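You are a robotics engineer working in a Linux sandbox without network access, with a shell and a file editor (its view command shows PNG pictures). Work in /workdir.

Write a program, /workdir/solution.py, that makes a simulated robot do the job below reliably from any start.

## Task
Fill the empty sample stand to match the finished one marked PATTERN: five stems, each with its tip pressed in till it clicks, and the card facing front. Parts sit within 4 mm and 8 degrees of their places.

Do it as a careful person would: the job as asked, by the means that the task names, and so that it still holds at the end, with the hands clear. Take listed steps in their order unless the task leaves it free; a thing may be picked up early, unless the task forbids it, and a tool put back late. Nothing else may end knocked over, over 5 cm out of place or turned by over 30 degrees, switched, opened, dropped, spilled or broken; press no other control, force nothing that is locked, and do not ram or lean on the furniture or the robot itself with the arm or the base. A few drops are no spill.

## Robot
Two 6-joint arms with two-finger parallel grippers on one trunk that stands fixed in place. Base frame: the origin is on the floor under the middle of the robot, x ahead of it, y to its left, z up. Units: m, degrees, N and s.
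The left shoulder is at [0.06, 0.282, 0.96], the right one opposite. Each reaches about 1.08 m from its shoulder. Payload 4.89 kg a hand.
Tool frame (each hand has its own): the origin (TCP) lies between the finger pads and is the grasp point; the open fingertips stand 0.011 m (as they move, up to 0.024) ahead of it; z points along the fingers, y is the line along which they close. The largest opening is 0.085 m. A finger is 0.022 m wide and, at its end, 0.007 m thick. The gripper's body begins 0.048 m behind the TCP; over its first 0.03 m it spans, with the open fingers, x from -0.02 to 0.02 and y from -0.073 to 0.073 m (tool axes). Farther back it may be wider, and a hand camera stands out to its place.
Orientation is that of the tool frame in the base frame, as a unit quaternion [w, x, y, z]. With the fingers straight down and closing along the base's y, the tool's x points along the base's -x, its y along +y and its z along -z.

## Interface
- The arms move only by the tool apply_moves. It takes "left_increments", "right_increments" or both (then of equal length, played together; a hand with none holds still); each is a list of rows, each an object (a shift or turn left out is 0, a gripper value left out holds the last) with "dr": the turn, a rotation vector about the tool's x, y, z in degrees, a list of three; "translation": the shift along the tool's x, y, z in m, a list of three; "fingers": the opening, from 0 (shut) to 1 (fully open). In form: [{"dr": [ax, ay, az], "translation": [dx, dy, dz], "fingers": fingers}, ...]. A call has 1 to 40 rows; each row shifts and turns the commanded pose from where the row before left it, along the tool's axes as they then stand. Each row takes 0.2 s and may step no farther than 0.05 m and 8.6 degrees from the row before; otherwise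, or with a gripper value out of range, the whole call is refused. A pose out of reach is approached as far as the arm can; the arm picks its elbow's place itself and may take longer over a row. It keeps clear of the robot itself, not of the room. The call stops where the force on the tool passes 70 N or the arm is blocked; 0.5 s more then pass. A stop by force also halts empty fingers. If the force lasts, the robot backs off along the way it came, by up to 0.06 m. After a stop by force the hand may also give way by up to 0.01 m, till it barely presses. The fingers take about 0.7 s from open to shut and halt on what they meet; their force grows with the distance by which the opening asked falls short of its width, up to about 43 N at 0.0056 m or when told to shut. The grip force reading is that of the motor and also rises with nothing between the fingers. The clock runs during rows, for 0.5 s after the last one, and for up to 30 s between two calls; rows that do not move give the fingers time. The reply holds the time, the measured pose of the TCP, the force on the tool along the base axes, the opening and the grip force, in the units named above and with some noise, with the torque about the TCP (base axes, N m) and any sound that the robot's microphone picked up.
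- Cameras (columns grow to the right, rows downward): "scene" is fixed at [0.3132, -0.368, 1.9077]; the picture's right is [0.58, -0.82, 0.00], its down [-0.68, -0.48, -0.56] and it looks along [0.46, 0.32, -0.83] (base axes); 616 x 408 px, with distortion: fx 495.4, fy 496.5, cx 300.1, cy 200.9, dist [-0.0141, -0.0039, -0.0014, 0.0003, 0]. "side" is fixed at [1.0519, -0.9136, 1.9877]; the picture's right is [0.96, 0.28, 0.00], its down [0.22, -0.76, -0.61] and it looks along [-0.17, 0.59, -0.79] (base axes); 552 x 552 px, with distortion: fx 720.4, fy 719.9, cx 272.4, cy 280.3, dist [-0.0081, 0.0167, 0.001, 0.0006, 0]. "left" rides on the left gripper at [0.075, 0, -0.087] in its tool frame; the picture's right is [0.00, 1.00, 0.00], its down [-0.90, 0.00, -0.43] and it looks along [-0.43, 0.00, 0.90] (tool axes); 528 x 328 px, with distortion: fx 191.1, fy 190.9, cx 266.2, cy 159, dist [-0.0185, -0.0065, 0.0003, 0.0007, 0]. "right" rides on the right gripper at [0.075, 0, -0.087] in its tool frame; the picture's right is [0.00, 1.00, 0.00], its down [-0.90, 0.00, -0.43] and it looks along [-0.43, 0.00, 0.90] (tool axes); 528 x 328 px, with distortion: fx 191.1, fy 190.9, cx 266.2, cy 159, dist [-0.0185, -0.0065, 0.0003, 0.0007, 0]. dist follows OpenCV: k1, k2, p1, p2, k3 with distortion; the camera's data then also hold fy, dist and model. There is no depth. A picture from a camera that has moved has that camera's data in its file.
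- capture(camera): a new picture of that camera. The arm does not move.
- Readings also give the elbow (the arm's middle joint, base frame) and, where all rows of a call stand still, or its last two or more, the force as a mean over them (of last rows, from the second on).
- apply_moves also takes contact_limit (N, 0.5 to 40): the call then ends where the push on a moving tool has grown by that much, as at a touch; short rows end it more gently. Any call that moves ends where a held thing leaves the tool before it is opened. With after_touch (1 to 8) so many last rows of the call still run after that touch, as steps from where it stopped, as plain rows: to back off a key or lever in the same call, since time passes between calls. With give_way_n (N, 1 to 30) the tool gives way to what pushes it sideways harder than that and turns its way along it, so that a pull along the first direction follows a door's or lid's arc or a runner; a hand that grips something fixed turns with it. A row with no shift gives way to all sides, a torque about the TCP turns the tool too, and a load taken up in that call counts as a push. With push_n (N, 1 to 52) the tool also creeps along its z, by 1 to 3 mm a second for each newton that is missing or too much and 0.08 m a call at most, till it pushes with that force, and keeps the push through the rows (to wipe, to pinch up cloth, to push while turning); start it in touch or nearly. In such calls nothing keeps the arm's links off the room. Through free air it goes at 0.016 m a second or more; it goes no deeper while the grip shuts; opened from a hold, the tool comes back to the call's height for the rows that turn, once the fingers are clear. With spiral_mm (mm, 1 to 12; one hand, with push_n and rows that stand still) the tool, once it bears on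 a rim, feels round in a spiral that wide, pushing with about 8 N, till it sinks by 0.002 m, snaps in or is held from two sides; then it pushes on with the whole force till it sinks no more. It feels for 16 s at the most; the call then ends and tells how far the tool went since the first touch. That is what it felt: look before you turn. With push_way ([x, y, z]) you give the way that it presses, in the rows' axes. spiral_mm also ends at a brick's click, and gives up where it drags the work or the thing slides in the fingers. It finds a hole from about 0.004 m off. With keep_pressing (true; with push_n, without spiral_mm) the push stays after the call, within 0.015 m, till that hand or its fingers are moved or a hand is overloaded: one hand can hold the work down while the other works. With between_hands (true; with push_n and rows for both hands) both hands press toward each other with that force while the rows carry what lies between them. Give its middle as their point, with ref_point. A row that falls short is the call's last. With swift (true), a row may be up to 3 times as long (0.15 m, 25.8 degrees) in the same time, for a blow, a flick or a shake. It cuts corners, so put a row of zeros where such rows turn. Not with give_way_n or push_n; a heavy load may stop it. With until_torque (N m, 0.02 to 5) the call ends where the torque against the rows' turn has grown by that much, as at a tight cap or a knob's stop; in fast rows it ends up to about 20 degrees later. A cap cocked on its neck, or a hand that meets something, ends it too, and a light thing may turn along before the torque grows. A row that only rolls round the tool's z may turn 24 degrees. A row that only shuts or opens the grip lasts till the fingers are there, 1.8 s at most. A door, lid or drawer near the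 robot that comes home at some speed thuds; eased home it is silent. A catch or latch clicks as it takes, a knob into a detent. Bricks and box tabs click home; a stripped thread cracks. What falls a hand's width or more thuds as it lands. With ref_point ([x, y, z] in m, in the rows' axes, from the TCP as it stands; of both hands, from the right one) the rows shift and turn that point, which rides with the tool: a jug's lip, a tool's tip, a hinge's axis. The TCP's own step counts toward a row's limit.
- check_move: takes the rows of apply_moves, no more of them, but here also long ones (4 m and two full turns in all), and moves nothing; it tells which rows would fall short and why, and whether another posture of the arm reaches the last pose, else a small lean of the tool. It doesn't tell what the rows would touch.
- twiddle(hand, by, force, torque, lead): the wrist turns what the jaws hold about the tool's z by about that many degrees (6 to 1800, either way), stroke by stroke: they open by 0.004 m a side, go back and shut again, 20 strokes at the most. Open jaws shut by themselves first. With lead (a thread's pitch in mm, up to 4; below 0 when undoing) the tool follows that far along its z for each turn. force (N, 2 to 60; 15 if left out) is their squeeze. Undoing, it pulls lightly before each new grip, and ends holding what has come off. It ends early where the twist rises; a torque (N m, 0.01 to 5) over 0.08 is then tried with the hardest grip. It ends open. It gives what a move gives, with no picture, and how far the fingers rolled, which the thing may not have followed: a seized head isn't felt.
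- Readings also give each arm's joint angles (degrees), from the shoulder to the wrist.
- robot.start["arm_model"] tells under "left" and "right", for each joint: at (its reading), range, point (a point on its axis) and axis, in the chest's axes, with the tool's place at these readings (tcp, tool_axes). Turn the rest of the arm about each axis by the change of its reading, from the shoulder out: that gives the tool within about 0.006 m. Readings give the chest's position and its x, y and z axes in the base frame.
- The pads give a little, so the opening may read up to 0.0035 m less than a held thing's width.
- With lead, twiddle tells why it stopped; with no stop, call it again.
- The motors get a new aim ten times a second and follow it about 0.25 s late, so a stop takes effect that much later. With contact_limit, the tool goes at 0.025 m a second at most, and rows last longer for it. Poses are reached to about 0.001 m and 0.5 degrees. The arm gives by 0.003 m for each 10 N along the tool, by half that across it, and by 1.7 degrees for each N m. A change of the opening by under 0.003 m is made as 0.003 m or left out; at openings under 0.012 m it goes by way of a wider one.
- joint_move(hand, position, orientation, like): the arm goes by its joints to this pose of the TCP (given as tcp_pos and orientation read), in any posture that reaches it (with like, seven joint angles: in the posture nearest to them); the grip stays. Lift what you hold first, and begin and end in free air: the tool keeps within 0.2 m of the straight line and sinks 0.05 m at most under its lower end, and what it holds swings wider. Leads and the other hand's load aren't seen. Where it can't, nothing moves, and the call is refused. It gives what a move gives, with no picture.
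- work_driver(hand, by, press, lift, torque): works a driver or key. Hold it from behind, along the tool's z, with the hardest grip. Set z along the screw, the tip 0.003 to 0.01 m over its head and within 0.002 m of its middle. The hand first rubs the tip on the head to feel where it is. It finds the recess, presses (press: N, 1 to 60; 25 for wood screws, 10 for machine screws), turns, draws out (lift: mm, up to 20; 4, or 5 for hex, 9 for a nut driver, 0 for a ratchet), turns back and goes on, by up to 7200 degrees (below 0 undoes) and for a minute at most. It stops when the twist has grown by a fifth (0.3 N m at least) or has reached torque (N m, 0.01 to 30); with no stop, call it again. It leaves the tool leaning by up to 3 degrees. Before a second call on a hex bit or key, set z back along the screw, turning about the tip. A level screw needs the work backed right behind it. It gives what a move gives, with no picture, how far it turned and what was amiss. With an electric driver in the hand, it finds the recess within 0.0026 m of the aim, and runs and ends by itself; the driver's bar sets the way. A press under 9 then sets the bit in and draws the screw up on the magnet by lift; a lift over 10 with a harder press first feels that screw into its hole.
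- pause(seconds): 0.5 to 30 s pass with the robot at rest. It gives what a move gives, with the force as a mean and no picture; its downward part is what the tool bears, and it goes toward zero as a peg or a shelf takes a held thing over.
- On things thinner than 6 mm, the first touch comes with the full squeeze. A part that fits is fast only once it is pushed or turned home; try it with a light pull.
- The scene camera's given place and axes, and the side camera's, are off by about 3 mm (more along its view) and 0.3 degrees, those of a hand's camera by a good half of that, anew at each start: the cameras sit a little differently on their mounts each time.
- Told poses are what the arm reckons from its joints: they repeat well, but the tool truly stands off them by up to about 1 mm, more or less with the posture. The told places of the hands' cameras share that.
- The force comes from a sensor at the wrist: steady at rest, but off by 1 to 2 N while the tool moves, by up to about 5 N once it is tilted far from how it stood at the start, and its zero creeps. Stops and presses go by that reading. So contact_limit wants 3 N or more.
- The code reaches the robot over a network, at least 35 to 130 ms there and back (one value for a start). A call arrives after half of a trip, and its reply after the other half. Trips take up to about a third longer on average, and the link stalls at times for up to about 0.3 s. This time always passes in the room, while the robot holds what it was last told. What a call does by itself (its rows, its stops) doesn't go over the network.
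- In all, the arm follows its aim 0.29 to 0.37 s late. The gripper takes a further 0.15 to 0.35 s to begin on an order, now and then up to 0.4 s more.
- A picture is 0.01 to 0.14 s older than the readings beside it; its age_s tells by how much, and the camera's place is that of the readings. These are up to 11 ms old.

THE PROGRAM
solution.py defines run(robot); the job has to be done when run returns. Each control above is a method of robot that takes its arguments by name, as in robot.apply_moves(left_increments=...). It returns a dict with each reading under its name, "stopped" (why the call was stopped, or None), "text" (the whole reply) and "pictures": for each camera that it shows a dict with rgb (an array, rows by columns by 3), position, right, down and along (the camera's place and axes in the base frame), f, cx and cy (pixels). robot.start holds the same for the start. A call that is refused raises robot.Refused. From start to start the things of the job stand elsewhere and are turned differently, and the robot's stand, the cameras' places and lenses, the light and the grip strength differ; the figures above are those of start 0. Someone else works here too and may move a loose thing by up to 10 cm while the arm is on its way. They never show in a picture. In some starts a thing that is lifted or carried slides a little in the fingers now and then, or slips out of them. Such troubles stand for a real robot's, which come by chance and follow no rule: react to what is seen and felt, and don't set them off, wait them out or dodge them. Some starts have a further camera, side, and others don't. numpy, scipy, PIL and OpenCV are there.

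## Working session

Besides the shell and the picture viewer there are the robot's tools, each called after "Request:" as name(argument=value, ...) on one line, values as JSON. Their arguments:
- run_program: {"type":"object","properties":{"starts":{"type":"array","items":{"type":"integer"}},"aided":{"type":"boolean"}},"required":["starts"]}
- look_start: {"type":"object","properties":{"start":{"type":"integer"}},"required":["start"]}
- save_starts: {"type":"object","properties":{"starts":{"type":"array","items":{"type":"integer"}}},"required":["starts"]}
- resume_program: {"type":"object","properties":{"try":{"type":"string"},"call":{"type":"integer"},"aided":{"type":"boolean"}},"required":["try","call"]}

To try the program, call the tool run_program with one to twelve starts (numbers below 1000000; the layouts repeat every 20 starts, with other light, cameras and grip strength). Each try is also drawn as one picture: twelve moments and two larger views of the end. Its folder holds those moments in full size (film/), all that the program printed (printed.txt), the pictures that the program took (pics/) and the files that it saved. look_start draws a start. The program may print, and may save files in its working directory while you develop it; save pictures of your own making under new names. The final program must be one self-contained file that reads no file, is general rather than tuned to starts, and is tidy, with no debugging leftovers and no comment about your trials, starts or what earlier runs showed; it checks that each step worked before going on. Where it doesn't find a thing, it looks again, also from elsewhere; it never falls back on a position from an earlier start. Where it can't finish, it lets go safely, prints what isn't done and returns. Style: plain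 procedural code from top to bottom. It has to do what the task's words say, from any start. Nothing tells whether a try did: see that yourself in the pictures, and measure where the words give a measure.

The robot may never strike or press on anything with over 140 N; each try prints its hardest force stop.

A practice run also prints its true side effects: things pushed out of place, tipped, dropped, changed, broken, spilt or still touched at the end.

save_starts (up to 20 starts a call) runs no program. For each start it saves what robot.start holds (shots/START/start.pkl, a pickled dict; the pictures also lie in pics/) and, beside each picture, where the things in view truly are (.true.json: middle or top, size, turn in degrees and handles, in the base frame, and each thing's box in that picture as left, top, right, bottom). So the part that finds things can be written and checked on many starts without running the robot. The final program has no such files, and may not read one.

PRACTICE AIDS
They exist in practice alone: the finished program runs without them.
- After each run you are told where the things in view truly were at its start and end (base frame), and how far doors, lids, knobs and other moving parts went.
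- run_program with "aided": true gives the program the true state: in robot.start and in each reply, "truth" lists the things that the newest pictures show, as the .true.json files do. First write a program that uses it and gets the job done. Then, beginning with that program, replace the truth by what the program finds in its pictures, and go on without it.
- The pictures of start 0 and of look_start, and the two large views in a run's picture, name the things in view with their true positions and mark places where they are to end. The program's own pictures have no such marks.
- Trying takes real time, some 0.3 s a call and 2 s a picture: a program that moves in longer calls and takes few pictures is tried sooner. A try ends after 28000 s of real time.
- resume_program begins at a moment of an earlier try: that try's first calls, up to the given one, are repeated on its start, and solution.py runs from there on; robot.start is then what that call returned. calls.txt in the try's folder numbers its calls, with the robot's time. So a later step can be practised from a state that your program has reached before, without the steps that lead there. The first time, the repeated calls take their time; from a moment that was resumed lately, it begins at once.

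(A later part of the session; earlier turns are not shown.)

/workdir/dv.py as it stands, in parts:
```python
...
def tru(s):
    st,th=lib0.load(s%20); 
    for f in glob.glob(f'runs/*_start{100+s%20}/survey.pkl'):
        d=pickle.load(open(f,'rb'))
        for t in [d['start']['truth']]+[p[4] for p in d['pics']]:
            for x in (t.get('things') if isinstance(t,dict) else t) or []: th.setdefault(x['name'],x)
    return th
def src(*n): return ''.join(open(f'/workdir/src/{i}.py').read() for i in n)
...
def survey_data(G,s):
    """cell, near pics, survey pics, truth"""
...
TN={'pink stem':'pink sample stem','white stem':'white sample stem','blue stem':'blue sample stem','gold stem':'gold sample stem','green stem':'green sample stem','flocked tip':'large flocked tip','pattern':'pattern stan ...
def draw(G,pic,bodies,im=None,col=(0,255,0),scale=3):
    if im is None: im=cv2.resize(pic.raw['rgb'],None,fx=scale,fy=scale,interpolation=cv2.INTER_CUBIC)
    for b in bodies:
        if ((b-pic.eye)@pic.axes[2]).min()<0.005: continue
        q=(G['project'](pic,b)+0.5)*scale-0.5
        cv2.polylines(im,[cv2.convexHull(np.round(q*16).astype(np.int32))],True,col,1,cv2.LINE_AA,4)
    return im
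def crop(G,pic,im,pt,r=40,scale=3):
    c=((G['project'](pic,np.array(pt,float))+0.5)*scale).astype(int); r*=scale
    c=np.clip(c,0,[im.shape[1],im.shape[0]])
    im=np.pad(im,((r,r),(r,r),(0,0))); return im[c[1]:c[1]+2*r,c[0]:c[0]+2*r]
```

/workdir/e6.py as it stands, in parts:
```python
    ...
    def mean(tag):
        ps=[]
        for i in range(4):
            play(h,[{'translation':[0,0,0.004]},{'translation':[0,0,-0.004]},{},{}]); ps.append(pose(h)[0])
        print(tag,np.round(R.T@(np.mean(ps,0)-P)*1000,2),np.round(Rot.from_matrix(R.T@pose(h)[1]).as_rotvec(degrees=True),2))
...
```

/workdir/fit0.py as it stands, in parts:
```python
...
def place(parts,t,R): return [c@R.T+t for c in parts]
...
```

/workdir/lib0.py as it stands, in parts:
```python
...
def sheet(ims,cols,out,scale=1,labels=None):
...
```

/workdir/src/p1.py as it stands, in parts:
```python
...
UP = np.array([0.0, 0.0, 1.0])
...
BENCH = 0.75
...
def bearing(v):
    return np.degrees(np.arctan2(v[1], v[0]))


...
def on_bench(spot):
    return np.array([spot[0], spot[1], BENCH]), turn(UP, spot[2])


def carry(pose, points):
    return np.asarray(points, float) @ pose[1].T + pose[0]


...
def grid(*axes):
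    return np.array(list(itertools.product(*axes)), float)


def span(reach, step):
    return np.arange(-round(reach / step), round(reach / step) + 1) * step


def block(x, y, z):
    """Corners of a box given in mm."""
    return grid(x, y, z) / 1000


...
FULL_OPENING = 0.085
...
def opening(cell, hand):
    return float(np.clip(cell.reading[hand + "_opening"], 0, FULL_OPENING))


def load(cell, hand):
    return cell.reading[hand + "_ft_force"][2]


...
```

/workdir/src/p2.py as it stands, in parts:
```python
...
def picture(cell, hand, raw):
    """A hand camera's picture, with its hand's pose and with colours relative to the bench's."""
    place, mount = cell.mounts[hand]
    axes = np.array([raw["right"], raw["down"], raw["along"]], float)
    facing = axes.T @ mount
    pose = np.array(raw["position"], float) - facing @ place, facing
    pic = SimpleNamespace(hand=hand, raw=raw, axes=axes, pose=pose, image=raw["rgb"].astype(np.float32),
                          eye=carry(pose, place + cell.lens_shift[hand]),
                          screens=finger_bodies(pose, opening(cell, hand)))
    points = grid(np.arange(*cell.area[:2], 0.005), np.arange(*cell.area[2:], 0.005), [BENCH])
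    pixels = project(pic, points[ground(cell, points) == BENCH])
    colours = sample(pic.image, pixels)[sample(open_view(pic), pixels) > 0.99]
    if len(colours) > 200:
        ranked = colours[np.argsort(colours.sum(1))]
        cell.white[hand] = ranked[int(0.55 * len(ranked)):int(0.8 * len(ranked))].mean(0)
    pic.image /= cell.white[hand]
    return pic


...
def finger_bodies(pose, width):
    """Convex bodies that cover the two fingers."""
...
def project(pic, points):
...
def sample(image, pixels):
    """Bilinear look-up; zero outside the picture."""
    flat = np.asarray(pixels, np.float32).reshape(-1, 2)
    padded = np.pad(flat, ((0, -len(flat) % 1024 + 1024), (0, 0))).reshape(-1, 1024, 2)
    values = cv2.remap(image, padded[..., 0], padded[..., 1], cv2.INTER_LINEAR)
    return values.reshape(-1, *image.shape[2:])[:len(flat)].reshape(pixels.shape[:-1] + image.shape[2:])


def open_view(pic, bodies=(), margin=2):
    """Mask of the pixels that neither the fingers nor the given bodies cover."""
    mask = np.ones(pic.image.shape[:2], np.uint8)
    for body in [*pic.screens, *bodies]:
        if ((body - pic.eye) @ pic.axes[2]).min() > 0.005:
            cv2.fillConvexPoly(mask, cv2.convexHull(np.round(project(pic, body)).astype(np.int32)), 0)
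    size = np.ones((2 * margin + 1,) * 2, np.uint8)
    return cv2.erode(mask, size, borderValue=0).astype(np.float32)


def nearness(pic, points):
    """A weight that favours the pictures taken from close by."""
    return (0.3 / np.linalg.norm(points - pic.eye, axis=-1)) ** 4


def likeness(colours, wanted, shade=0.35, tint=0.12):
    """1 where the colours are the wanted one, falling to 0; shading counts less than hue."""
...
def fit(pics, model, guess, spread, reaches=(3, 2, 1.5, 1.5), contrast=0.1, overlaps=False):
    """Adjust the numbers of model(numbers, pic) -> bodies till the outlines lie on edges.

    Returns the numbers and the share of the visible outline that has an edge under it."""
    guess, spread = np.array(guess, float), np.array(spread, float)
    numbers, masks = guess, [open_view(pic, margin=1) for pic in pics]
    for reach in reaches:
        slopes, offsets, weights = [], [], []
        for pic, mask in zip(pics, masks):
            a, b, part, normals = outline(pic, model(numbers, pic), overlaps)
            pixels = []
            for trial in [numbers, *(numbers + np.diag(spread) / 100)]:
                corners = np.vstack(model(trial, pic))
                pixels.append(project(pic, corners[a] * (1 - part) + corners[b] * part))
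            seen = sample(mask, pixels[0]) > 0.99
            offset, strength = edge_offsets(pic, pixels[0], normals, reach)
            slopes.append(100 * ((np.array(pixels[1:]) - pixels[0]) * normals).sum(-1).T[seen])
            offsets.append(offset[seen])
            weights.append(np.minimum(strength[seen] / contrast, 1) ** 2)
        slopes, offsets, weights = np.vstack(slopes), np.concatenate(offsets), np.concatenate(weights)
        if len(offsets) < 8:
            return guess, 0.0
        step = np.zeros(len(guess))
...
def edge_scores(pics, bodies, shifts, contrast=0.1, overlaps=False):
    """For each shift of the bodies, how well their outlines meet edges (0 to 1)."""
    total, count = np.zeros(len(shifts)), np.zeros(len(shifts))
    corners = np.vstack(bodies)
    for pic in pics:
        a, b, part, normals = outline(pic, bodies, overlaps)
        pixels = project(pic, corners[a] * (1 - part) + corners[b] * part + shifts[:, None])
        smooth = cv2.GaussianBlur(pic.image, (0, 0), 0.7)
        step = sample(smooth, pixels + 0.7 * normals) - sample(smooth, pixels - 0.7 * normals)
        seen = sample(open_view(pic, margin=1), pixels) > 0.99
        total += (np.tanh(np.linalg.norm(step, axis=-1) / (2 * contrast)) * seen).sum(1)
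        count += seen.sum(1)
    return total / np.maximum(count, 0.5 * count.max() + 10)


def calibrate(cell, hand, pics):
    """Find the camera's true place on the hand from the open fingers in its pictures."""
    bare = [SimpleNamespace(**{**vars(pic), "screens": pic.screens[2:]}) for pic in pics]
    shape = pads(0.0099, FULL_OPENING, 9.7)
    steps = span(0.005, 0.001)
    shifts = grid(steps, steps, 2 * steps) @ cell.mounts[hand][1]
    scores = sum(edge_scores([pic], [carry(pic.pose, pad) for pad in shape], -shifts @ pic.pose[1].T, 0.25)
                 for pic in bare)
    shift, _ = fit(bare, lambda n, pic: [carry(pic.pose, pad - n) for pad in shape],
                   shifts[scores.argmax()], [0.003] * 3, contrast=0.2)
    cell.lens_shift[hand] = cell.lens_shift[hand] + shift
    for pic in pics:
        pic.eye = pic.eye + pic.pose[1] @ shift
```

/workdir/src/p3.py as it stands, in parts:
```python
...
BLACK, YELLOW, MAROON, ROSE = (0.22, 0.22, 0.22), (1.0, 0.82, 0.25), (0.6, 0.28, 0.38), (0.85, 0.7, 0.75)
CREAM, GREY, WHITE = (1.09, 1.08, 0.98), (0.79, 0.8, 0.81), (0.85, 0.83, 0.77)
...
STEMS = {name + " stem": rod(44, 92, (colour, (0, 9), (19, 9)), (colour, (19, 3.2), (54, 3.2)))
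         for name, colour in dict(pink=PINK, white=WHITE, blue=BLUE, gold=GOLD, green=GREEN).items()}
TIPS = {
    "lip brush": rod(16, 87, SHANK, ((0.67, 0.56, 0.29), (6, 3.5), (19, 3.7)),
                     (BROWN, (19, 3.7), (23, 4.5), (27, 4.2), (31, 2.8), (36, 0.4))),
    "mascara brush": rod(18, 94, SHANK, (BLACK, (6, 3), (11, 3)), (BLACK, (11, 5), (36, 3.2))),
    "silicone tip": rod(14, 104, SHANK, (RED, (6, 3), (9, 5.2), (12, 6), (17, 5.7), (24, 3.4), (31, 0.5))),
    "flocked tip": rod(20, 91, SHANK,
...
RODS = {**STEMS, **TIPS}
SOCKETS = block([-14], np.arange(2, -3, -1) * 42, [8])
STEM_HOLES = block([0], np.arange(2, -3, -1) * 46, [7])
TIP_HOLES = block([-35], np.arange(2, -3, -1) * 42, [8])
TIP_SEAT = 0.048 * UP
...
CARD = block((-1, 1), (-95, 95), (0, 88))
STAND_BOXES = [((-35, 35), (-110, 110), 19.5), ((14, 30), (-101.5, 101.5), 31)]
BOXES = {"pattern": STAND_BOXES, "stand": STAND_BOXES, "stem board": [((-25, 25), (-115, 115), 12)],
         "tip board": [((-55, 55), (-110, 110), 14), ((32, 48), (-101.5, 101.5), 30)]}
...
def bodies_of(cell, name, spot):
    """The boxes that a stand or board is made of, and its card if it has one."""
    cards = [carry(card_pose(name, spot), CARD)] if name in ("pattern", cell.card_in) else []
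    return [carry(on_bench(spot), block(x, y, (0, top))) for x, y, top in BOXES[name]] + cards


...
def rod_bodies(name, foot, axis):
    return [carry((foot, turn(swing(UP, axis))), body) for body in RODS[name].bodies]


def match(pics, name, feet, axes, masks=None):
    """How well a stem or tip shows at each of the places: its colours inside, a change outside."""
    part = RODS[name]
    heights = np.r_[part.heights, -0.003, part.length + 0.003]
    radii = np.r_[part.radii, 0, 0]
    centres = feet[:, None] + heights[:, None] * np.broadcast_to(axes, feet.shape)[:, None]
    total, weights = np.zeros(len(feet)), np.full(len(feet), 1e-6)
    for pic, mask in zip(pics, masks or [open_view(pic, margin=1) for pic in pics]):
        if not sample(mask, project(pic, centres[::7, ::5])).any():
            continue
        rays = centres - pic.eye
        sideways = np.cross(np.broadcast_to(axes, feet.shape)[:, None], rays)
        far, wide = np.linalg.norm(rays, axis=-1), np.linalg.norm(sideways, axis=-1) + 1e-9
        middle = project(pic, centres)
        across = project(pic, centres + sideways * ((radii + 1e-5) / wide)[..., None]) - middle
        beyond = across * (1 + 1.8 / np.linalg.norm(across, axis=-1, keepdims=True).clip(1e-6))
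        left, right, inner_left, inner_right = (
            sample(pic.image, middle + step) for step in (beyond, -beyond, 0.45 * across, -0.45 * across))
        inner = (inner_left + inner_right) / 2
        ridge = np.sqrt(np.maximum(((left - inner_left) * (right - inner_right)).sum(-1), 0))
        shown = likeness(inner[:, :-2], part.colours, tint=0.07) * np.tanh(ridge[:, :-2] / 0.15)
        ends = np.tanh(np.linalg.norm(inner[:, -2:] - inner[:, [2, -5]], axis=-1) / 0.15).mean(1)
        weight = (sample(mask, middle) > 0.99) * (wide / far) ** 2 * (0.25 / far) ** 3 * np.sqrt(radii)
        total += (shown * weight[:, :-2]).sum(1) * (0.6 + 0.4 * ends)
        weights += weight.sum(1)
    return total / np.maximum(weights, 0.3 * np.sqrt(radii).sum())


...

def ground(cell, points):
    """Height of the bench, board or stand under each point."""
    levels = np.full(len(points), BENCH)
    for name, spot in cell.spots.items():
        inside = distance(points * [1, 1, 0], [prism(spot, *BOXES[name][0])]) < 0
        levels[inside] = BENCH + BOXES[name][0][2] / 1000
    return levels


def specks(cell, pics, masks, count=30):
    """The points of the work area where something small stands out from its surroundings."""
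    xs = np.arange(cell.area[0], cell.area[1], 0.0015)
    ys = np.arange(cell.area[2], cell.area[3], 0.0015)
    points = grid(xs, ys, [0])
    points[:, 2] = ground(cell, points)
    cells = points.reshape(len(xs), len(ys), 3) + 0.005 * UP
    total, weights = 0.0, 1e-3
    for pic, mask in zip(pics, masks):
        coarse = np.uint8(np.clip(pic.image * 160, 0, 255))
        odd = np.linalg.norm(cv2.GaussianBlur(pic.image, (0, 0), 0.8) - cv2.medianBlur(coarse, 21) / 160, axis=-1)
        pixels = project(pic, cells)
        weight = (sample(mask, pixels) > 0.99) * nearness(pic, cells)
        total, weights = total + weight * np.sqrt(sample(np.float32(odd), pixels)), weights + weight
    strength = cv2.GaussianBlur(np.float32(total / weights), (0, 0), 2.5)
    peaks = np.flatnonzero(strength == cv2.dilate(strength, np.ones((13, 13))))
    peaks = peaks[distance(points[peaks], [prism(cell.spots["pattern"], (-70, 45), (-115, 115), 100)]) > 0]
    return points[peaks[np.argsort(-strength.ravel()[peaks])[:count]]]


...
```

View /workdir/v/a.png

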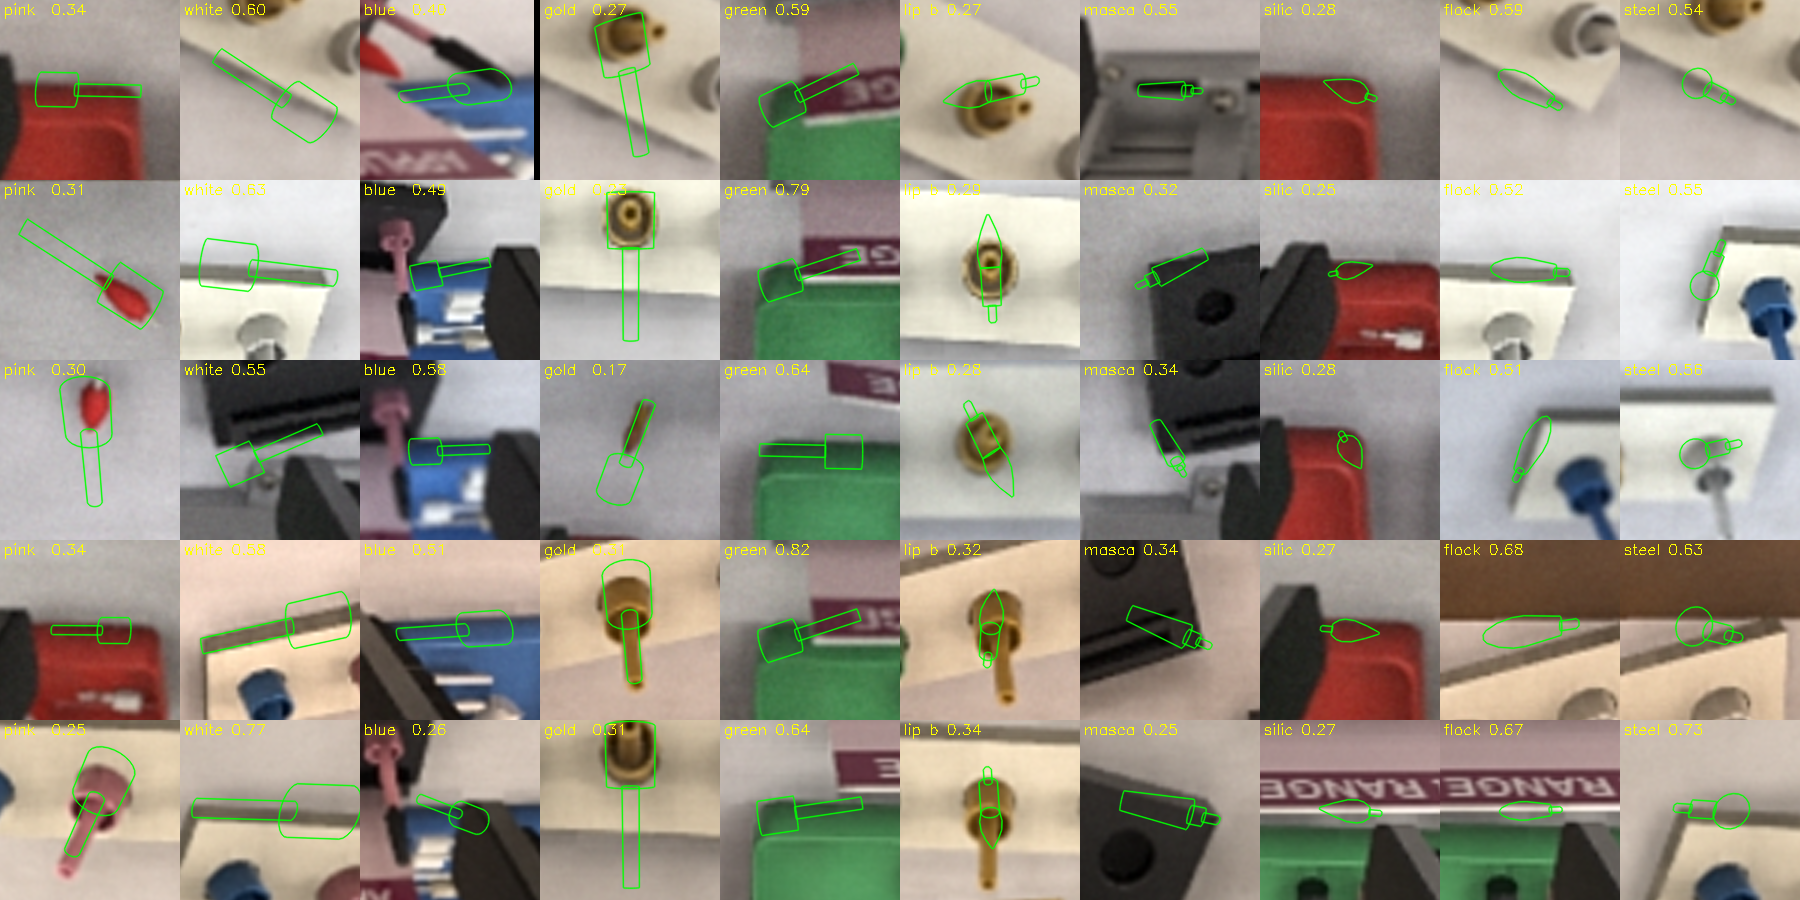

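```bash
cd /workdir && python - <<'E'
s=open('src/p3.py').read()
a=s.index("def match("); b=s.index("def ground(")
s=s[:a]+'''def match(pics, name, feet, axes, backdrop=None):
    """How well a stem or tip shows at each of the places: its own colours, standing out all round.

    backdrop is the colour of the ground that it lies on, where that is known."""
    part, axes = RODS[name], np.broadcast_to(axes, feet.shape)[:, None]
    heights, radii = np.r_[part.heights, -0.003, part.length + 0.003], np.r_[part.radii, 0.003, 0.003]
    centres = feet[:, None] + heights[:, None] * axes
    total, weights = np.zeros(len(feet)), np.zeros(len(feet))
    for pic in pics:
        if not sample(pic.mask, project(pic, centres[::5, ::4])).any():
            continue
        sideways = np.cross(axes, centres - pic.eye)
        far, wide = np.linalg.norm(centres - pic.eye, axis=-1), np.linalg.norm(sideways, axis=-1) + 1e-9
        middle = project(pic, centres)
        across = project(pic, centres + sideways * (radii / wide)[..., None]) - middle
        beyond = across * (1 + 1.8 / (np.linalg.norm(across, axis=-1, keepdims=True) + 1e-9))
        inside = sample(pic.image, np.array([middle + 0.45 * across, middle - 0.45 * across]))
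        outside = sample(pic.image, np.array([middle + beyond, middle - beyond]))
        ridge = np.sqrt(np.maximum(((outside - inside).prod(0)).sum(-1), 0))[:, :-2]
        body, ends = inside.mean(0)[:, :-2], inside.mean(0)[:, -2:]
        shown = likeness(body, part.colours, tint=0.07) * np.tanh(ridge / 0.15)
        apart = np.linalg.norm(ends - np.average(body, 1, part.radii)[:, None], axis=-1).mean(1)
        shown *= 0.5 + 0.5 * np.minimum(apart / (ridge.mean(1) + 0.02), 1)[:, None]
        if backdrop:
            clear = sample(pic.mask, np.array([middle + beyond, middle - beyond]))
            shown *= (1 - (clear * (1 - likeness(outside, backdrop, 0.3, 0.07))).mean((0, 2)))[:, None] ** 2
        weight = ((sample(pic.mask, middle) > 0.99) * (wide / far) ** 2 * (0.25 / far) ** 3 * np.sqrt(radii))[:, :-2]
        total, weights = total + (shown * weight).sum(1), weights + weight.sum(1)
    return total / np.maximum(weights, 0.4 * np.sqrt(radii).sum())


def best_match(pics, name, feet, axes, backdrop=None):
    scores = match(pics, name, feet, axes, backdrop)
    best = scores.argmax()
    return SimpleNamespace(foot=feet[best], axis=np.broadcast_to(axes, feet.shape)[best], score=scores[best])


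def standing_near(pics, name, foot, reach=0.003, backdrop=None):
    steps = span(reach, 0.0015)
    return best_match(pics, name, foot + grid(steps, steps, [0]), UP, backdrop)


def lying(name, middles, headings):
    """Feet and axes of a part that lies with its middle over these points of the ground."""
    part, lie, angles = RODS[name], np.radians(RODS[name].lie), np.radians(headings)
    axes = np.stack([np.cos(angles) * np.sin(lie), np.sin(angles) * np.sin(lie), 0 * angles + np.cos(lie)], -1)
    return middles + part.rest * UP - axes * [1, 1, 0] * part.length / 2, axes


def lying_near(pics, name, middle, backdrop):
    """The best place for a lying part round a point, searched coarsely and then finely."""
    length, facing = RODS[name].length, 0.0
    for along, step, across, turns in ((0.3 * length, 0.005, 0.003, span(180, 15)), (0.004, 0.002, 0.003, span(12, 6))):
        a, b, angles = grid(span(along, step), span(across, step / 2), facing + turns).T
        offsets = (a + 1j * b) * np.exp(1j * np.radians(angles))
        middles = middle + np.stack([offsets.real, offsets.imag, 0 * a], -1)
        found = best_match(pics, name, *lying(name, middles, angles), backdrop)
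        facing = bearing(found.axis)
        middle = np.r_[(found.foot + found.axis * length / 2)[:2], middle[2]]
    return found


'''+s[b:]
a=s.index("def specks(")
s=s[:a]+'''def specks(cell, pics, level, count):
    """The points of the ground at that height where something small stands out most."""
    xs, ys = np.arange(*cell.area[:2], 0.0015), np.arange(*cell.area[2:], 0.0015)
    points = grid(xs, ys, [level])
    cells = points.reshape(len(xs), len(ys), 3) + 0.005 * UP
    total, weights = 0.0, 0.3
    for pic in pics:
        plain = cv2.medianBlur(np.uint8(np.clip(pic.image * 160, 0, 255)), 21) / np.float32(160)
        odd = np.linalg.norm(cv2.GaussianBlur(pic.image, (0, 0), 0.8) - plain, axis=-1)
        pixels = project(pic, cells)
        weight = (sample(pic.mask, pixels) > 0.99) * nearness(pic, cells)
        total, weights = total + weight * np.sqrt(sample(odd, pixels)), weights + weight
    strength = cv2.GaussianBlur(np.float32(total / weights), (0, 0), 2.5)
    peaks = np.flatnonzero(strength == cv2.dilate(strength, np.ones((13, 13))))
    peaks = peaks[ground(cell, points[peaks]) == level]
    return points[peaks[np.argsort(-strength.ravel()[peaks])[:count]]]


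def assign(pics, names, feet):
    """Give each of the parts its own one of the places where they may stand."""
    table = [[standing_near(pics, name, foot) for foot in feet] for name in names]
    rows, columns = linear_sum_assignment([[-found.score for found in row] for row in table])
    return {list(names)[i]: (j, table[i][j]) for i, j in zip(rows, columns)}


def screened(pics, bodies):
    """The pictures with whatever these bodies cover left out."""
    return [SimpleNamespace(**{**vars(pic), "mask": pic.mask * open_view(pic, bodies)}) for pic in pics]


def holes(cell, name, points):
    return carry(on_bench(cell.spots[name]), points)


def find_standing(cell, pics):
    sockets = holes(cell, "stand", SOCKETS)
    places = {**assign(pics, STEMS, [*holes(cell, "stem board", STEM_HOLES), *sockets]),
              **assign(pics, TIPS, [*holes(cell, "tip board", TIP_HOLES), *(sockets + TIP_SEAT)])}
    return {name: found for name, (_, found) in places.items()}


def find_loose(cell, pics, names, known):
    """Candidates (match, name) for parts that lie about, the likeliest first."""
    covers = [body for name, found in known.items() for body in rod_bodies(name, found.foot, found.axis)]
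    candidates = []
    for support, backdrop in ((None, (0.93, 0.93, 0.93)), ("tip board", GREY), ("stem board", CREAM), ("stand", BLACK)):
        others = [body for name, spot in cell.spots.items()
                  for body in bodies_of(cell, name, spot)[name == support:]]
        views = screened(pics, covers + others + [carry(on_bench(cell.spots["pattern"]), PATTERN_ROW)])
        level = BENCH + BOXES[support][0][2] / 1000 if support else BENCH
        for point in specks(cell, views, level, 5 if support else 40):
            for name in names:
                candidates.append((lying_near(views, name, point, backdrop), name))
                if name in STEMS:
                    candidates.append((standing_near(views, name, point, 0.009, backdrop), name))
    return sorted(candidates, key=lambda candidate: -candidate[0].score)
'''
s=s.replace('''STAND_BOXES =''','''PATTERN_ROW = np.vstack([block((-23, 23), (-93, 93), (20, 92)), block((-66, -40), (-42, 42), [0])])
STAND_BOXES =''')
open('src/p3.py','w').write(s)
s=open('src/p2.py').read()
s=s.replace('''    points = grid(np.arange(*cell.area[:2], 0.005)''','''    pic.mask = open_view(pic, margin=1)
    points = grid(np.arange(*cell.area[:2], 0.005)''')
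s=s.replace("sample(open_view(pic), pixels)","sample(pic.mask, pixels)").replace("sample(open_view(pic, margin=1), pixels)","sample(pic.mask, pixels)")
s=s.replace("numbers, masks = guess, [open_view(pic, margin=1) for pic in pics]","numbers = guess").replace("for pic, mask in zip(pics, masks):","for pic in pics:").replace("sample(mask, pixels[0])","sample(pic.mask, pixels[0])")
s=s.replace('''    bare = [SimpleNamespace(**{**vars(pic), "screens": pic.screens[2:]}) for pic in pics]
''','''    bare = [SimpleNamespace(**{**vars(pic), "mask": open_view(pic, finger_bodies(pic.pose, FULL_OPENING)[2:], 1)})
            for pic in pics]
''')
s=s.replace('''                          eye=carry(pose, place + cell.lens_shift[hand]),
                          screens=finger_bodies(pose, opening(cell, hand)))
    pic.mask = open_view(pic, margin=1)''','''                          eye=carry(pose, place + cell.lens_shift[hand]))
    pic.mask = open_view(pic, finger_bodies(pose, opening(cell, hand)), 1)''')
s=s.replace('def open_view(pic, bodies=(), margin=2):\n    """Mask of the pixels that neither the fingers nor the given bodies cover."""','def open_view(pic, bodies, margin=2):\n    """Mask of the pixels that the bodies don\'t cover."""').replace("for body in [*pic.screens, *bodies]:","for body in bodies:")
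open('src/p2.py','w').write(s)
s=open('src/p3.py').read()
s=s.replace("sample(open_view(pic), pixels)","sample(pic.mask, pixels)")
open('src/p3.py','w').write(s)
E
cat > t8.py <<'E'
from dv import *
import time,sys
exec(src('p1','p2','p3'))
np.set_printoptions(precision=2,suppress=True,linewidth=200)
SP=pickle.load(open('v/spots.pkl','rb')); ims=[]; lab=[]
for s in map(int,sys.argv[1:]):
    cell,near,far,T=survey_data(globals(),s); cell.spots=SP[s]; t=time.time(); T={**tru(s),**T}
    S=find_standing(cell,far); out=[]; known={}
    err=lambda n,f: np.linalg.norm(f.foot+f.axis*RODS[n].length/2-T[TN.get(n,n)]['centre'])
    for n,f in S.items():
        ok=err(n,f)<0.008; out.append('%s %s%.2f'%(n[:2],' ' if ok else 'X',f.score))
        if ok: known[n]=f
    C=find_loose(cell,far,RODS,known); o2=[]
    for n in RODS:
        L=[f for f,m in C if m==n]; good=[f.score for f in L if err(n,f)<0.005]
        bad=[f for f in L if min(np.linalg.norm(f.foot+f.axis*RODS[n].length/2-T[TN.get(m,m)]['centre']) for m in RODS if m not in known)>0.025]
        o2.append('%s %s/%.2f'%(n[:2],'    ' if n in known else '%.2f'%max(good+[0]),bad[0].score))
        f=bad[0]; m=f.foot+f.axis*RODS[n].length/2
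        p=max(far,key=lambda p:(sample(p.mask,project(p,m[None]))[0]>0.99)/np.linalg.norm(p.eye-m))
        if f.score>0.3: ims.append(crop(globals(),p,draw(globals(),p,rod_bodies(n,f.foot,f.axis)),m,25)); lab.append('%s %.2f %d'%(n[:2],f.score,s))
    print(s,*out,sep='|'); print('   ',*o2,round(time.time()-t,1),sep='|')
sheet(ims[:48],12,'v/a%s.png'%sys.argv[1],1,lab)
E
python t8.py 110 111 112 113 114 115 116 117 118 119 & python t8.py 100 101 106 107 109 > v/o2; wait; cat v/o2
```

```text
110|pi  0.58|wh  0.63|bl  0.51|go  0.50|gr  0.55|li X0.02|ma X0.10|si X0.03|fl  0.50|st  0.39
   |pi     /0.20|wh     /0.75|bl     /0.13|go     /0.06|gr     /0.20|li 0.37/0.17|ma 0.56/0.17|si 0.19/0.19|fl     /0.65|st     /0.73|42.7
111|pi  0.59|wh  0.60|bl  0.59|go  0.47|gr  0.60|li X0.02|ma X0.18|si  0.60|fl  0.54|st  0.40
   |pi     /0.16|wh     /0.66|bl     /0.19|go     /0.06|gr     /0.37|li 0.53/0.18|ma 0.00/0.24|si     /0.09|fl     /0.53|st     /0.64|43.1
112|pi  0.46|wh  0.65|bl  0.54|go  0.50|gr  0.47|li X0.03|ma X0.16|si  0.50|fl  0.51|st  0.45
   |pi     /0.17|wh     /0.71|bl     /0.10|go     /0.06|gr     /0.23|li 0.52/0.17|ma 0.66/0.19|si     /0.11|fl     /0.62|st     /0.66|42.4
113|pi  0.56|wh  0.69|bl  0.64|go  0.51|gr  0.58|li X0.03|ma X0.18|si X0.03|fl  0.54|st  0.40
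   |pi     /0.16|wh     /0.75|bl     /0.20|go     /0.06|gr     /0.37|li 0.66/0.17|ma 0.40/0.20|si 0.39/0.22|fl     /0.68|st     /0.79|39.6
114|pi  0.50|wh  0.66|bl  0.49|go  0.43|gr  0.52|li X0.04|ma X0.17|si X0.03|fl  0.46|st  0.43
   |pi     /0.10|wh     /0.75|bl     /0.17|go     /0.05|gr     /0.25|li 0.42/0.21|ma 0.45/0.25|si 0.26/0.23|fl     /0.61|st     /0.64|43.9
115|pi  0.50|wh  0.71|bl  0.47|go  0.46|gr  0.52|li X0.03|ma X0.16|si X0.03|fl  0.50|st  0.45
   |pi     /0.12|wh     /0.55|bl     /0.02|go     /0.04|gr     /0.42|li 0.53/0.19|ma 0.25/0.19|si 0.31/0.22|fl     /0.62|st     /0.73|43.0
116|pi  0.60|wh  0.66|bl  0.55|go  0.61|gr  0.58|li X0.03|ma X0.18|si X0.03|fl  0.53|st  0.46
   |pi     /0.18|wh     /0.81|bl     /0.11|go     /0.08|gr     /0.43|li 0.58/0.19|ma 0.00/0.16|si 0.32/0.21|fl     /0.69|st     /0.66|36.3
117|pi  0.55|wh  0.61|bl  0.60|go  0.50|gr  0.58|li X0.03|ma X0.19|si X0.03|fl  0.51|st  0.42
   |pi     /0.13|wh     /0.74|bl     /0.19|go     /0.04|gr     /0.36|li 0.43/0.20|ma 0.59/0.24|si 0.20/0.22|fl     /0.69|st     /0.67|41.1
118|pi  0.63|wh  0.72|bl  0.58|go  0.63|gr  0.66|li X0.03|ma X0.15|si X0.03|fl  0.55|st  0.51
   |pi     /0.11|wh     /0.69|bl     /0.17|go     /0.05|gr     /0.27|li 0.61/0.19|ma 0.16/0.13|si 0.42/0.13|fl     /0.57|st     /0.67|35.7
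119|pi  0.56|wh  0.65|bl  0.59|go  0.54|gr  0.60|li X0.03|ma X0.20|si  0.58|fl  0.60|st  0.43
   |pi     /0.17|wh     /0.76|bl     /0.20|go     /0.05|gr     /0.25|li 0.27/0.16|ma 0.58/0.28|si     /0.18|fl     /0.62|st     /0.63|39.0
100|pi  0.45|wh  0.50|bl  0.60|go  0.34|gr  0.43|li X0.04|ma X0.17|si X0.02|fl  0.37|st  0.30
   |pi     /0.18|wh     /0.75|bl     /0.17|go     /0.09|gr     /0.28|li 0.63/0.13|ma 0.67/0.27|si 0.35/0.15|fl     /0.69|st     /0.74|23.2
101|pi  0.42|wh  0.28|bl  0.40|go  0.26|gr  0.30|li X0.03|ma X0.26|si X0.03|fl  0.56|st  0.51
   |pi     /0.14|wh     /0.72|bl     /0.25|go     /0.04|gr     /0.31|li 0.55/0.18|ma 0.00/0.16|si 0.35/0.14|fl     /0.67|st     /0.64|22.8
106|pi  0.24|wh  0.25|bl  0.29|go  0.18|gr  0.19|li X0.03|ma X0.13|si  0.61|fl  0.61|st  0.45
   |pi     /0.15|wh     /0.86|bl     /0.07|go     /0.14|gr     /0.33|li 0.47/0.17|ma 0.00/0.17|si     /0.19|fl     /0.68|st     /0.70|20.4
107|pi  0.13|wh  0.33|bl  0.22|go  0.18|gr  0.17|li X0.04|ma X0.17|si X0.04|fl  0.46|st  0.48
   |pi     /0.28|wh     /0.85|bl     /0.01|go     /0.08|gr     /0.27|li 0.38/0.13|ma 0.65/0.21|si 0.26/0.10|fl     /0.68|st     /0.66|20.5
109|pi  0.42|wh  0.24|bl  0.34|go  0.26|gr  0.37|li X0.03|ma X0.18|si X0.04|fl X0.10|st  0.63
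   |pi     /0.13|wh     /0.81|bl     /0.01|go     /0.08|gr     /0.37|li 0.39/0.17|ma 0.55/0.24|si 0.29/0.19|fl 0.32/0.75|st     /0.62|20.0
```

View /workdir/v/a110.png

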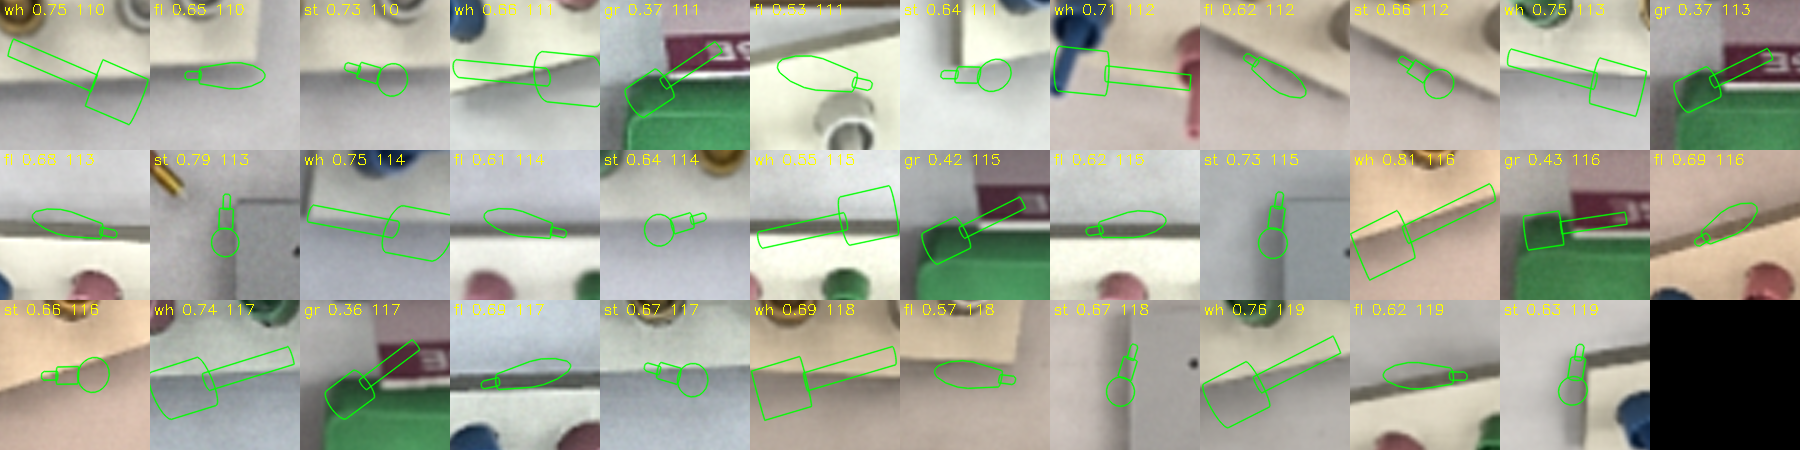

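```bash
cd /workdir && python - <<'E'
s=open('src/p3.py').read()
s=s.replace('''            clear = sample(pic.mask, np.array([middle + beyond, middle - beyond]))
            shown *= (1 - (clear * (1 - likeness(outside, backdrop, 0.3, 0.07))).mean((0, 2)))[:, None] ** 2
''','''            ring = np.array([middle + 3 * beyond - 2 * across, middle - 3 * beyond + 2 * across])
            odd = sample(pic.mask, ring) * (1 - likeness(sample(pic.image, ring), backdrop, 0.3, 0.08))
            shown *= (1 - odd.mean((0, 2)))[:, None] ** 2
''')
a=s.index("def find_loose(")
s=s[:a]+'''def ground_views(cell, pics, support, skip):
    """The pictures with only the bench (support None) or the top of a board left in."""
    covers = [body for name, found in cell.parts.items() if name != skip
              for body in rod_bodies(name, found.foot, found.axis)]
    covers += [body for name, spot in cell.spots.items() for body in bodies_of(cell, name, spot)[name == support:]]
    views = screened(pics, covers + [carry(on_bench(cell.spots["pattern"]), PATTERN_ROW)])
    for view in views if support else []:
        x, y, top = BOXES[support][0]
        view.mask *= 1 - open_view(view, [carry(on_bench(cell.spots[support]), block(x, y, [top]))], 0)
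        view.mask = cv2.erode(view.mask, np.ones((5, 5)))
    return views


def loose_near(views, name, point, support):
    """The best match of a part that lies near a point, or of a stem that stands there."""
    found = [lying_near(views, name, point, BACKDROPS[support])]
    if name in STEMS:
        found.append(standing_near(views, name, point, 0.009, BACKDROPS[support]))
    return max(found, key=lambda place: place.score)


def loose_candidates(cell, pics, names):
    """Places (score, name, point, support) where the parts may lie, the likeliest first."""
    candidates = []
    for support in BACKDROPS:
        views = ground_views(cell, pics, support, None)
        level = BENCH + BOXES[support][0][2] / 1000 if support else BENCH
        for point in specks(cell, views, level, 4 if support else 30):
            near = sorted(views, key=lambda view: -nearness(view, point) * sample(view.mask, project(view, point)))
            for name in names:
                found = loose_near(near[:3], name, point, support)
                middle = np.r_[(found.foot + found.axis * RODS[name].length / 2)[:2], level]
                candidates.append((found.score, name, middle, support))
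    return sorted(candidates, key=lambda candidate: -candidate[0])
'''
s=s.replace('''STAND_BOXES =''','''BACKDROPS = {None: (0.93, 0.93, 0.93), "tip board": GREY, "stem board": CREAM, "stand": BLACK}
STAND_BOXES =''',1)
open('src/p3.py','w').write(s)
E
cat > t8.py <<'E'
from dv import *
import time,sys
exec(src('p1','p2','p3'))
np.set_printoptions(precision=2,suppress=True,linewidth=200)
SP=pickle.load(open('v/spots.pkl','rb')); ims=[]; lab=[]
for s in map(int,sys.argv[1:]):
    cell,near,far,T=survey_data(globals(),s); cell.spots=SP[s]; t=time.time(); T={**tru(s),**T}
    S=find_standing(cell,far); out=[]; known={}
    err=lambda n,f: np.linalg.norm(f.foot+f.axis*RODS[n].length/2-T[TN.get(n,n)]['centre'])
    for n,f in S.items():
        if err(n,f)<0.008: known[n]=f
    cell.parts=known
    C=loose_candidates(cell,far,RODS); o2=[]
    e2=lambda n,p: np.linalg.norm((p-T[TN.get(n,n)]['centre'])[:2])
    for n in RODS:
        L=[c for c in C if c[1]==n]; good=[c[0] for c in L if e2(n,c[2])<0.008]
        bad=[c for c in L if min(e2(m,c[2]) for m in RODS if m not in known)>0.025]
        o2.append('%s %s/%.2f'%(n[:2],'    ' if n in known else '%.2f'%max(good+[0]),bad[0][0]))
        m=bad[0][2]
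        p=max(far,key=lambda p:(sample(p.mask,project(p,m[None]))[0]>0.99)/np.linalg.norm(p.eye-m))
        if bad[0][0]>0.25: ims.append(crop(globals(),p,draw(globals(),p,[m+block((-1,1),(-1,1),[0])]),m,25)); lab.append('%s %.2f %d'%(n[:2],bad[0][0],s))
    print(s,*o2,round(time.time()-t,1),sep='|')
sheet(ims[:48],12,'v/a%s.png'%sys.argv[1],1,lab)
E
python t8.py 110 111 112 113 114 115 116 117 & python t8.py 118 119 100 101 106 107 109 > v/o2; wait; cat v/o2
```

```text
110|pi     /0.25|wh     /0.75|bl     /0.20|go     /0.08|gr     /0.18|li 0.43/0.17|ma 0.68/0.21|si 0.38/0.15|fl     /0.75|st     /0.75|18.4
111|pi     /0.18|wh     /0.76|bl     /0.26|go     /0.07|gr     /0.38|li 0.68/0.25|ma 0.71/0.29|si     /0.18|fl     /0.82|st     /0.69|16.5
112|pi     /0.23|wh     /0.77|bl     /0.16|go     /0.08|gr     /0.29|li 0.59/0.21|ma 0.72/0.25|si     /0.20|fl     /0.79|st     /0.68|16.8
113|pi     /0.18|wh     /0.80|bl     /0.29|go     /0.07|gr     /0.34|li 0.73/0.20|ma 0.56/0.16|si 0.70/0.20|fl     /0.74|st     /0.70|17.3
114|pi     /0.10|wh     /0.85|bl     /0.24|go     /0.03|gr     /0.33|li 0.50/0.23|ma 0.00/0.35|si 0.60/0.25|fl     /0.78|st     /0.65|17.4
115|pi     /0.11|wh     /0.84|bl     /0.03|go     /0.05|gr     /0.35|li 0.70/0.19|ma 0.37/0.23|si 0.64/0.23|fl     /0.72|st     /0.84|19.7
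116|pi     /0.22|wh     /0.84|bl     /0.15|go     /0.08|gr     /0.45|li 0.70/0.27|ma 0.56/0.17|si 0.62/0.17|fl     /0.84|st     /0.67|18.9
117|pi     /0.13|wh     /0.79|bl     /0.29|go     /0.06|gr     /0.43|li 0.60/0.19|ma 0.65/0.24|si 0.50/0.19|fl     /0.77|st     /0.60|21.3
118|pi     /0.15|wh     /0.75|bl     /0.10|go     /0.05|gr     /0.37|li 0.62/0.20|ma 0.17/0.20|si 0.70/0.14|fl     /0.72|st     /0.72|18.3
119|pi     /0.13|wh     /0.76|bl     /0.22|go     /0.05|gr     /0.29|li 0.26/0.20|ma 0.75/0.34|si     /0.17|fl     /0.81|st     /0.65|16.5
100|pi     /0.26|wh     /0.81|bl     /0.25|go     /0.10|gr     /0.37|li 0.69/0.20|ma 0.73/0.27|si 0.67/0.22|fl     /0.79|st     /0.74|14.0
101|pi     /0.13|wh     /0.83|bl     /0.30|go     /0.04|gr     /0.39|li 0.58/0.22|ma 0.00/0.21|si 0.57/0.23|fl     /0.82|st     /0.65|14.2
106|pi     /0.14|wh     /0.82|bl     /0.08|go     /0.05|gr     /0.33|li 0.68/0.16|ma 0.51/0.20|si     /0.18|fl     /0.75|st     /0.75|13.5
107|pi     /0.31|wh     /0.81|bl     /0.01|go     /0.10|gr     /0.30|li 0.55/0.16|ma 0.82/0.26|si 0.44/0.12|fl     /0.72|st     /0.72|14.8
109|pi     /0.10|wh     /0.80|bl     /0.01|go     /0.03|gr     /0.45|li 0.50/0.14|ma 0.55/0.28|si 0.56/0.19|fl 0.37/0.82|st     /0.68|15.2
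```

View /workdir/v/a110.png

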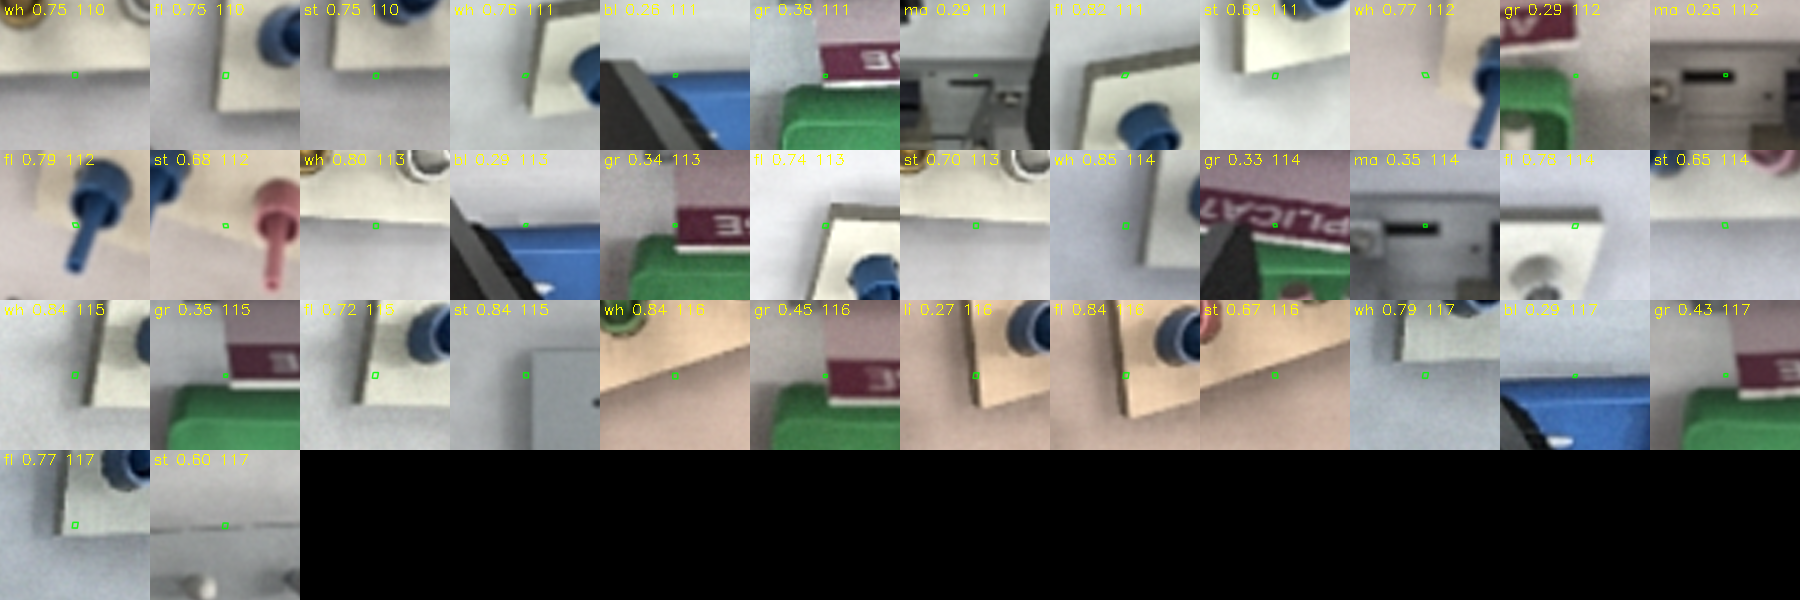

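```bash
cd /workdir && python - <<'E'
s=open('src/p3.py').read()
a=s.index("    total, weights = np.zeros(len(feet))"); b=s.index("    for pic in pics:\n        if not sample")
s=s[:a]+"    total, weights = np.zeros((2, len(feet), len(part.radii)))\n"+s[b:]
a=s.index("        weight = ((sample(pic.mask, middle)"); b=s.index("def best_match")
s=s[:a]+'''        seen = sample(pic.mask, np.array([middle + beyond, middle, middle - beyond])).min(0) > 0.99
        weight = (seen * (wide / far) ** 2 * (0.25 / far) ** 3)[:, :-2]
        total, weights = total + shown * weight, weights + weight
    covered = np.minimum(weights / 0.15, 1) * np.sqrt(part.radii)
    return (covered * total / (weights + 1e-9)).sum(1) / np.maximum(covered.sum(1), 0.75 * np.sqrt(part.radii).sum())


'''+s[b:]
open('src/p3.py','w').write(s)
E
python t8.py 110 111 112 113 114 115 116 117 & python t8.py 118 119 100 101 106 107 109 > v/o2; wait; cat v/o2
```

```text
110|pi     /0.18|wh     /0.30|bl     /0.55|go     /0.07|gr     /0.19|li 0.43/0.14|ma 0.68/0.18|si 0.37/0.13|fl     /0.31|st     /0.41|21.9
111|pi     /0.17|wh     /0.36|bl     /0.54|go     /0.07|gr     /0.29|li 0.68/0.14|ma 0.72/0.25|si     /0.15|fl     /0.34|st     /0.46|20.1
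112|pi     /0.16|wh     /0.29|bl     /0.45|go     /0.07|gr     /0.33|li 0.59/0.13|ma 0.72/0.28|si     /0.12|fl     /0.36|st     /0.51|23.1
113|pi     /0.16|wh     /0.38|bl     /0.55|go     /0.07|gr     /0.34|li 0.73/0.15|ma 0.56/0.11|si 0.70/0.11|fl     /0.38|st     /0.43|20.4
114|pi     /0.10|wh     /0.31|bl     /0.47|go     /0.04|gr     /0.40|li 0.48/0.09|ma 0.00/0.36|si 0.60/0.07|fl     /0.36|st     /0.48|19.7
115|pi     /0.14|wh     /0.40|bl     /0.01|go     /0.05|gr     /0.29|li 0.70/0.09|ma 0.36/0.16|si 0.64/0.09|fl     /0.44|st     /0.64|20.7
116|pi     /0.16|wh     /0.30|bl     /0.41|go     /0.06|gr     /0.41|li 0.70/0.11|ma 0.66/0.17|si 0.62/0.10|fl     /0.31|st     /0.41|19.5
117|pi     /0.13|wh     /0.49|bl     /0.32|go     /0.05|gr     /0.32|li 0.60/0.09|ma 0.65/0.24|si 0.45/0.08|fl     /0.52|st     /0.53|20.3
118|pi     /0.11|wh     /0.37|bl     /0.31|go     /0.04|gr     /0.33|li 0.62/0.13|ma 0.00/0.12|si 0.71/0.14|fl     /0.65|st     /0.48|23.7
119|pi     /0.15|wh     /0.34|bl     /0.35|go     /0.12|gr     /0.31|li 0.30/0.11|ma 0.75/0.32|si     /0.10|fl     /0.33|st     /0.48|29.1
100|pi     /0.31|wh     /0.40|bl     /0.28|go     /0.10|gr     /0.21|li 0.70/0.18|ma 0.73/0.27|si 0.67/0.15|fl     /0.30|st     /0.50|18.9
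101|pi     /0.16|wh     /0.39|bl     /0.34|go     /0.05|gr     /0.38|li 0.58/0.10|ma 0.00/0.22|si 0.57/0.09|fl     /0.34|st     /0.62|18.9
106|pi     /0.13|wh     /0.42|bl     /0.24|go     /0.05|gr     /0.24|li 0.68/0.10|ma 0.53/0.19|si     /0.09|fl     /0.47|st     /0.62|18.3
107|pi     /0.24|wh     /0.48|bl     /0.02|go     /0.08|gr     /0.50|li 0.53/0.15|ma 0.67/0.21|si 0.44/0.12|fl     /0.62|st     /0.51|19.3
109|pi     /0.10|wh     /0.40|bl     /0.01|go     /0.04|gr     /0.37|li 0.50/0.09|ma 0.55/0.22|si 0.56/0.08|fl 0.37/0.45|st     /0.51|15.8
```

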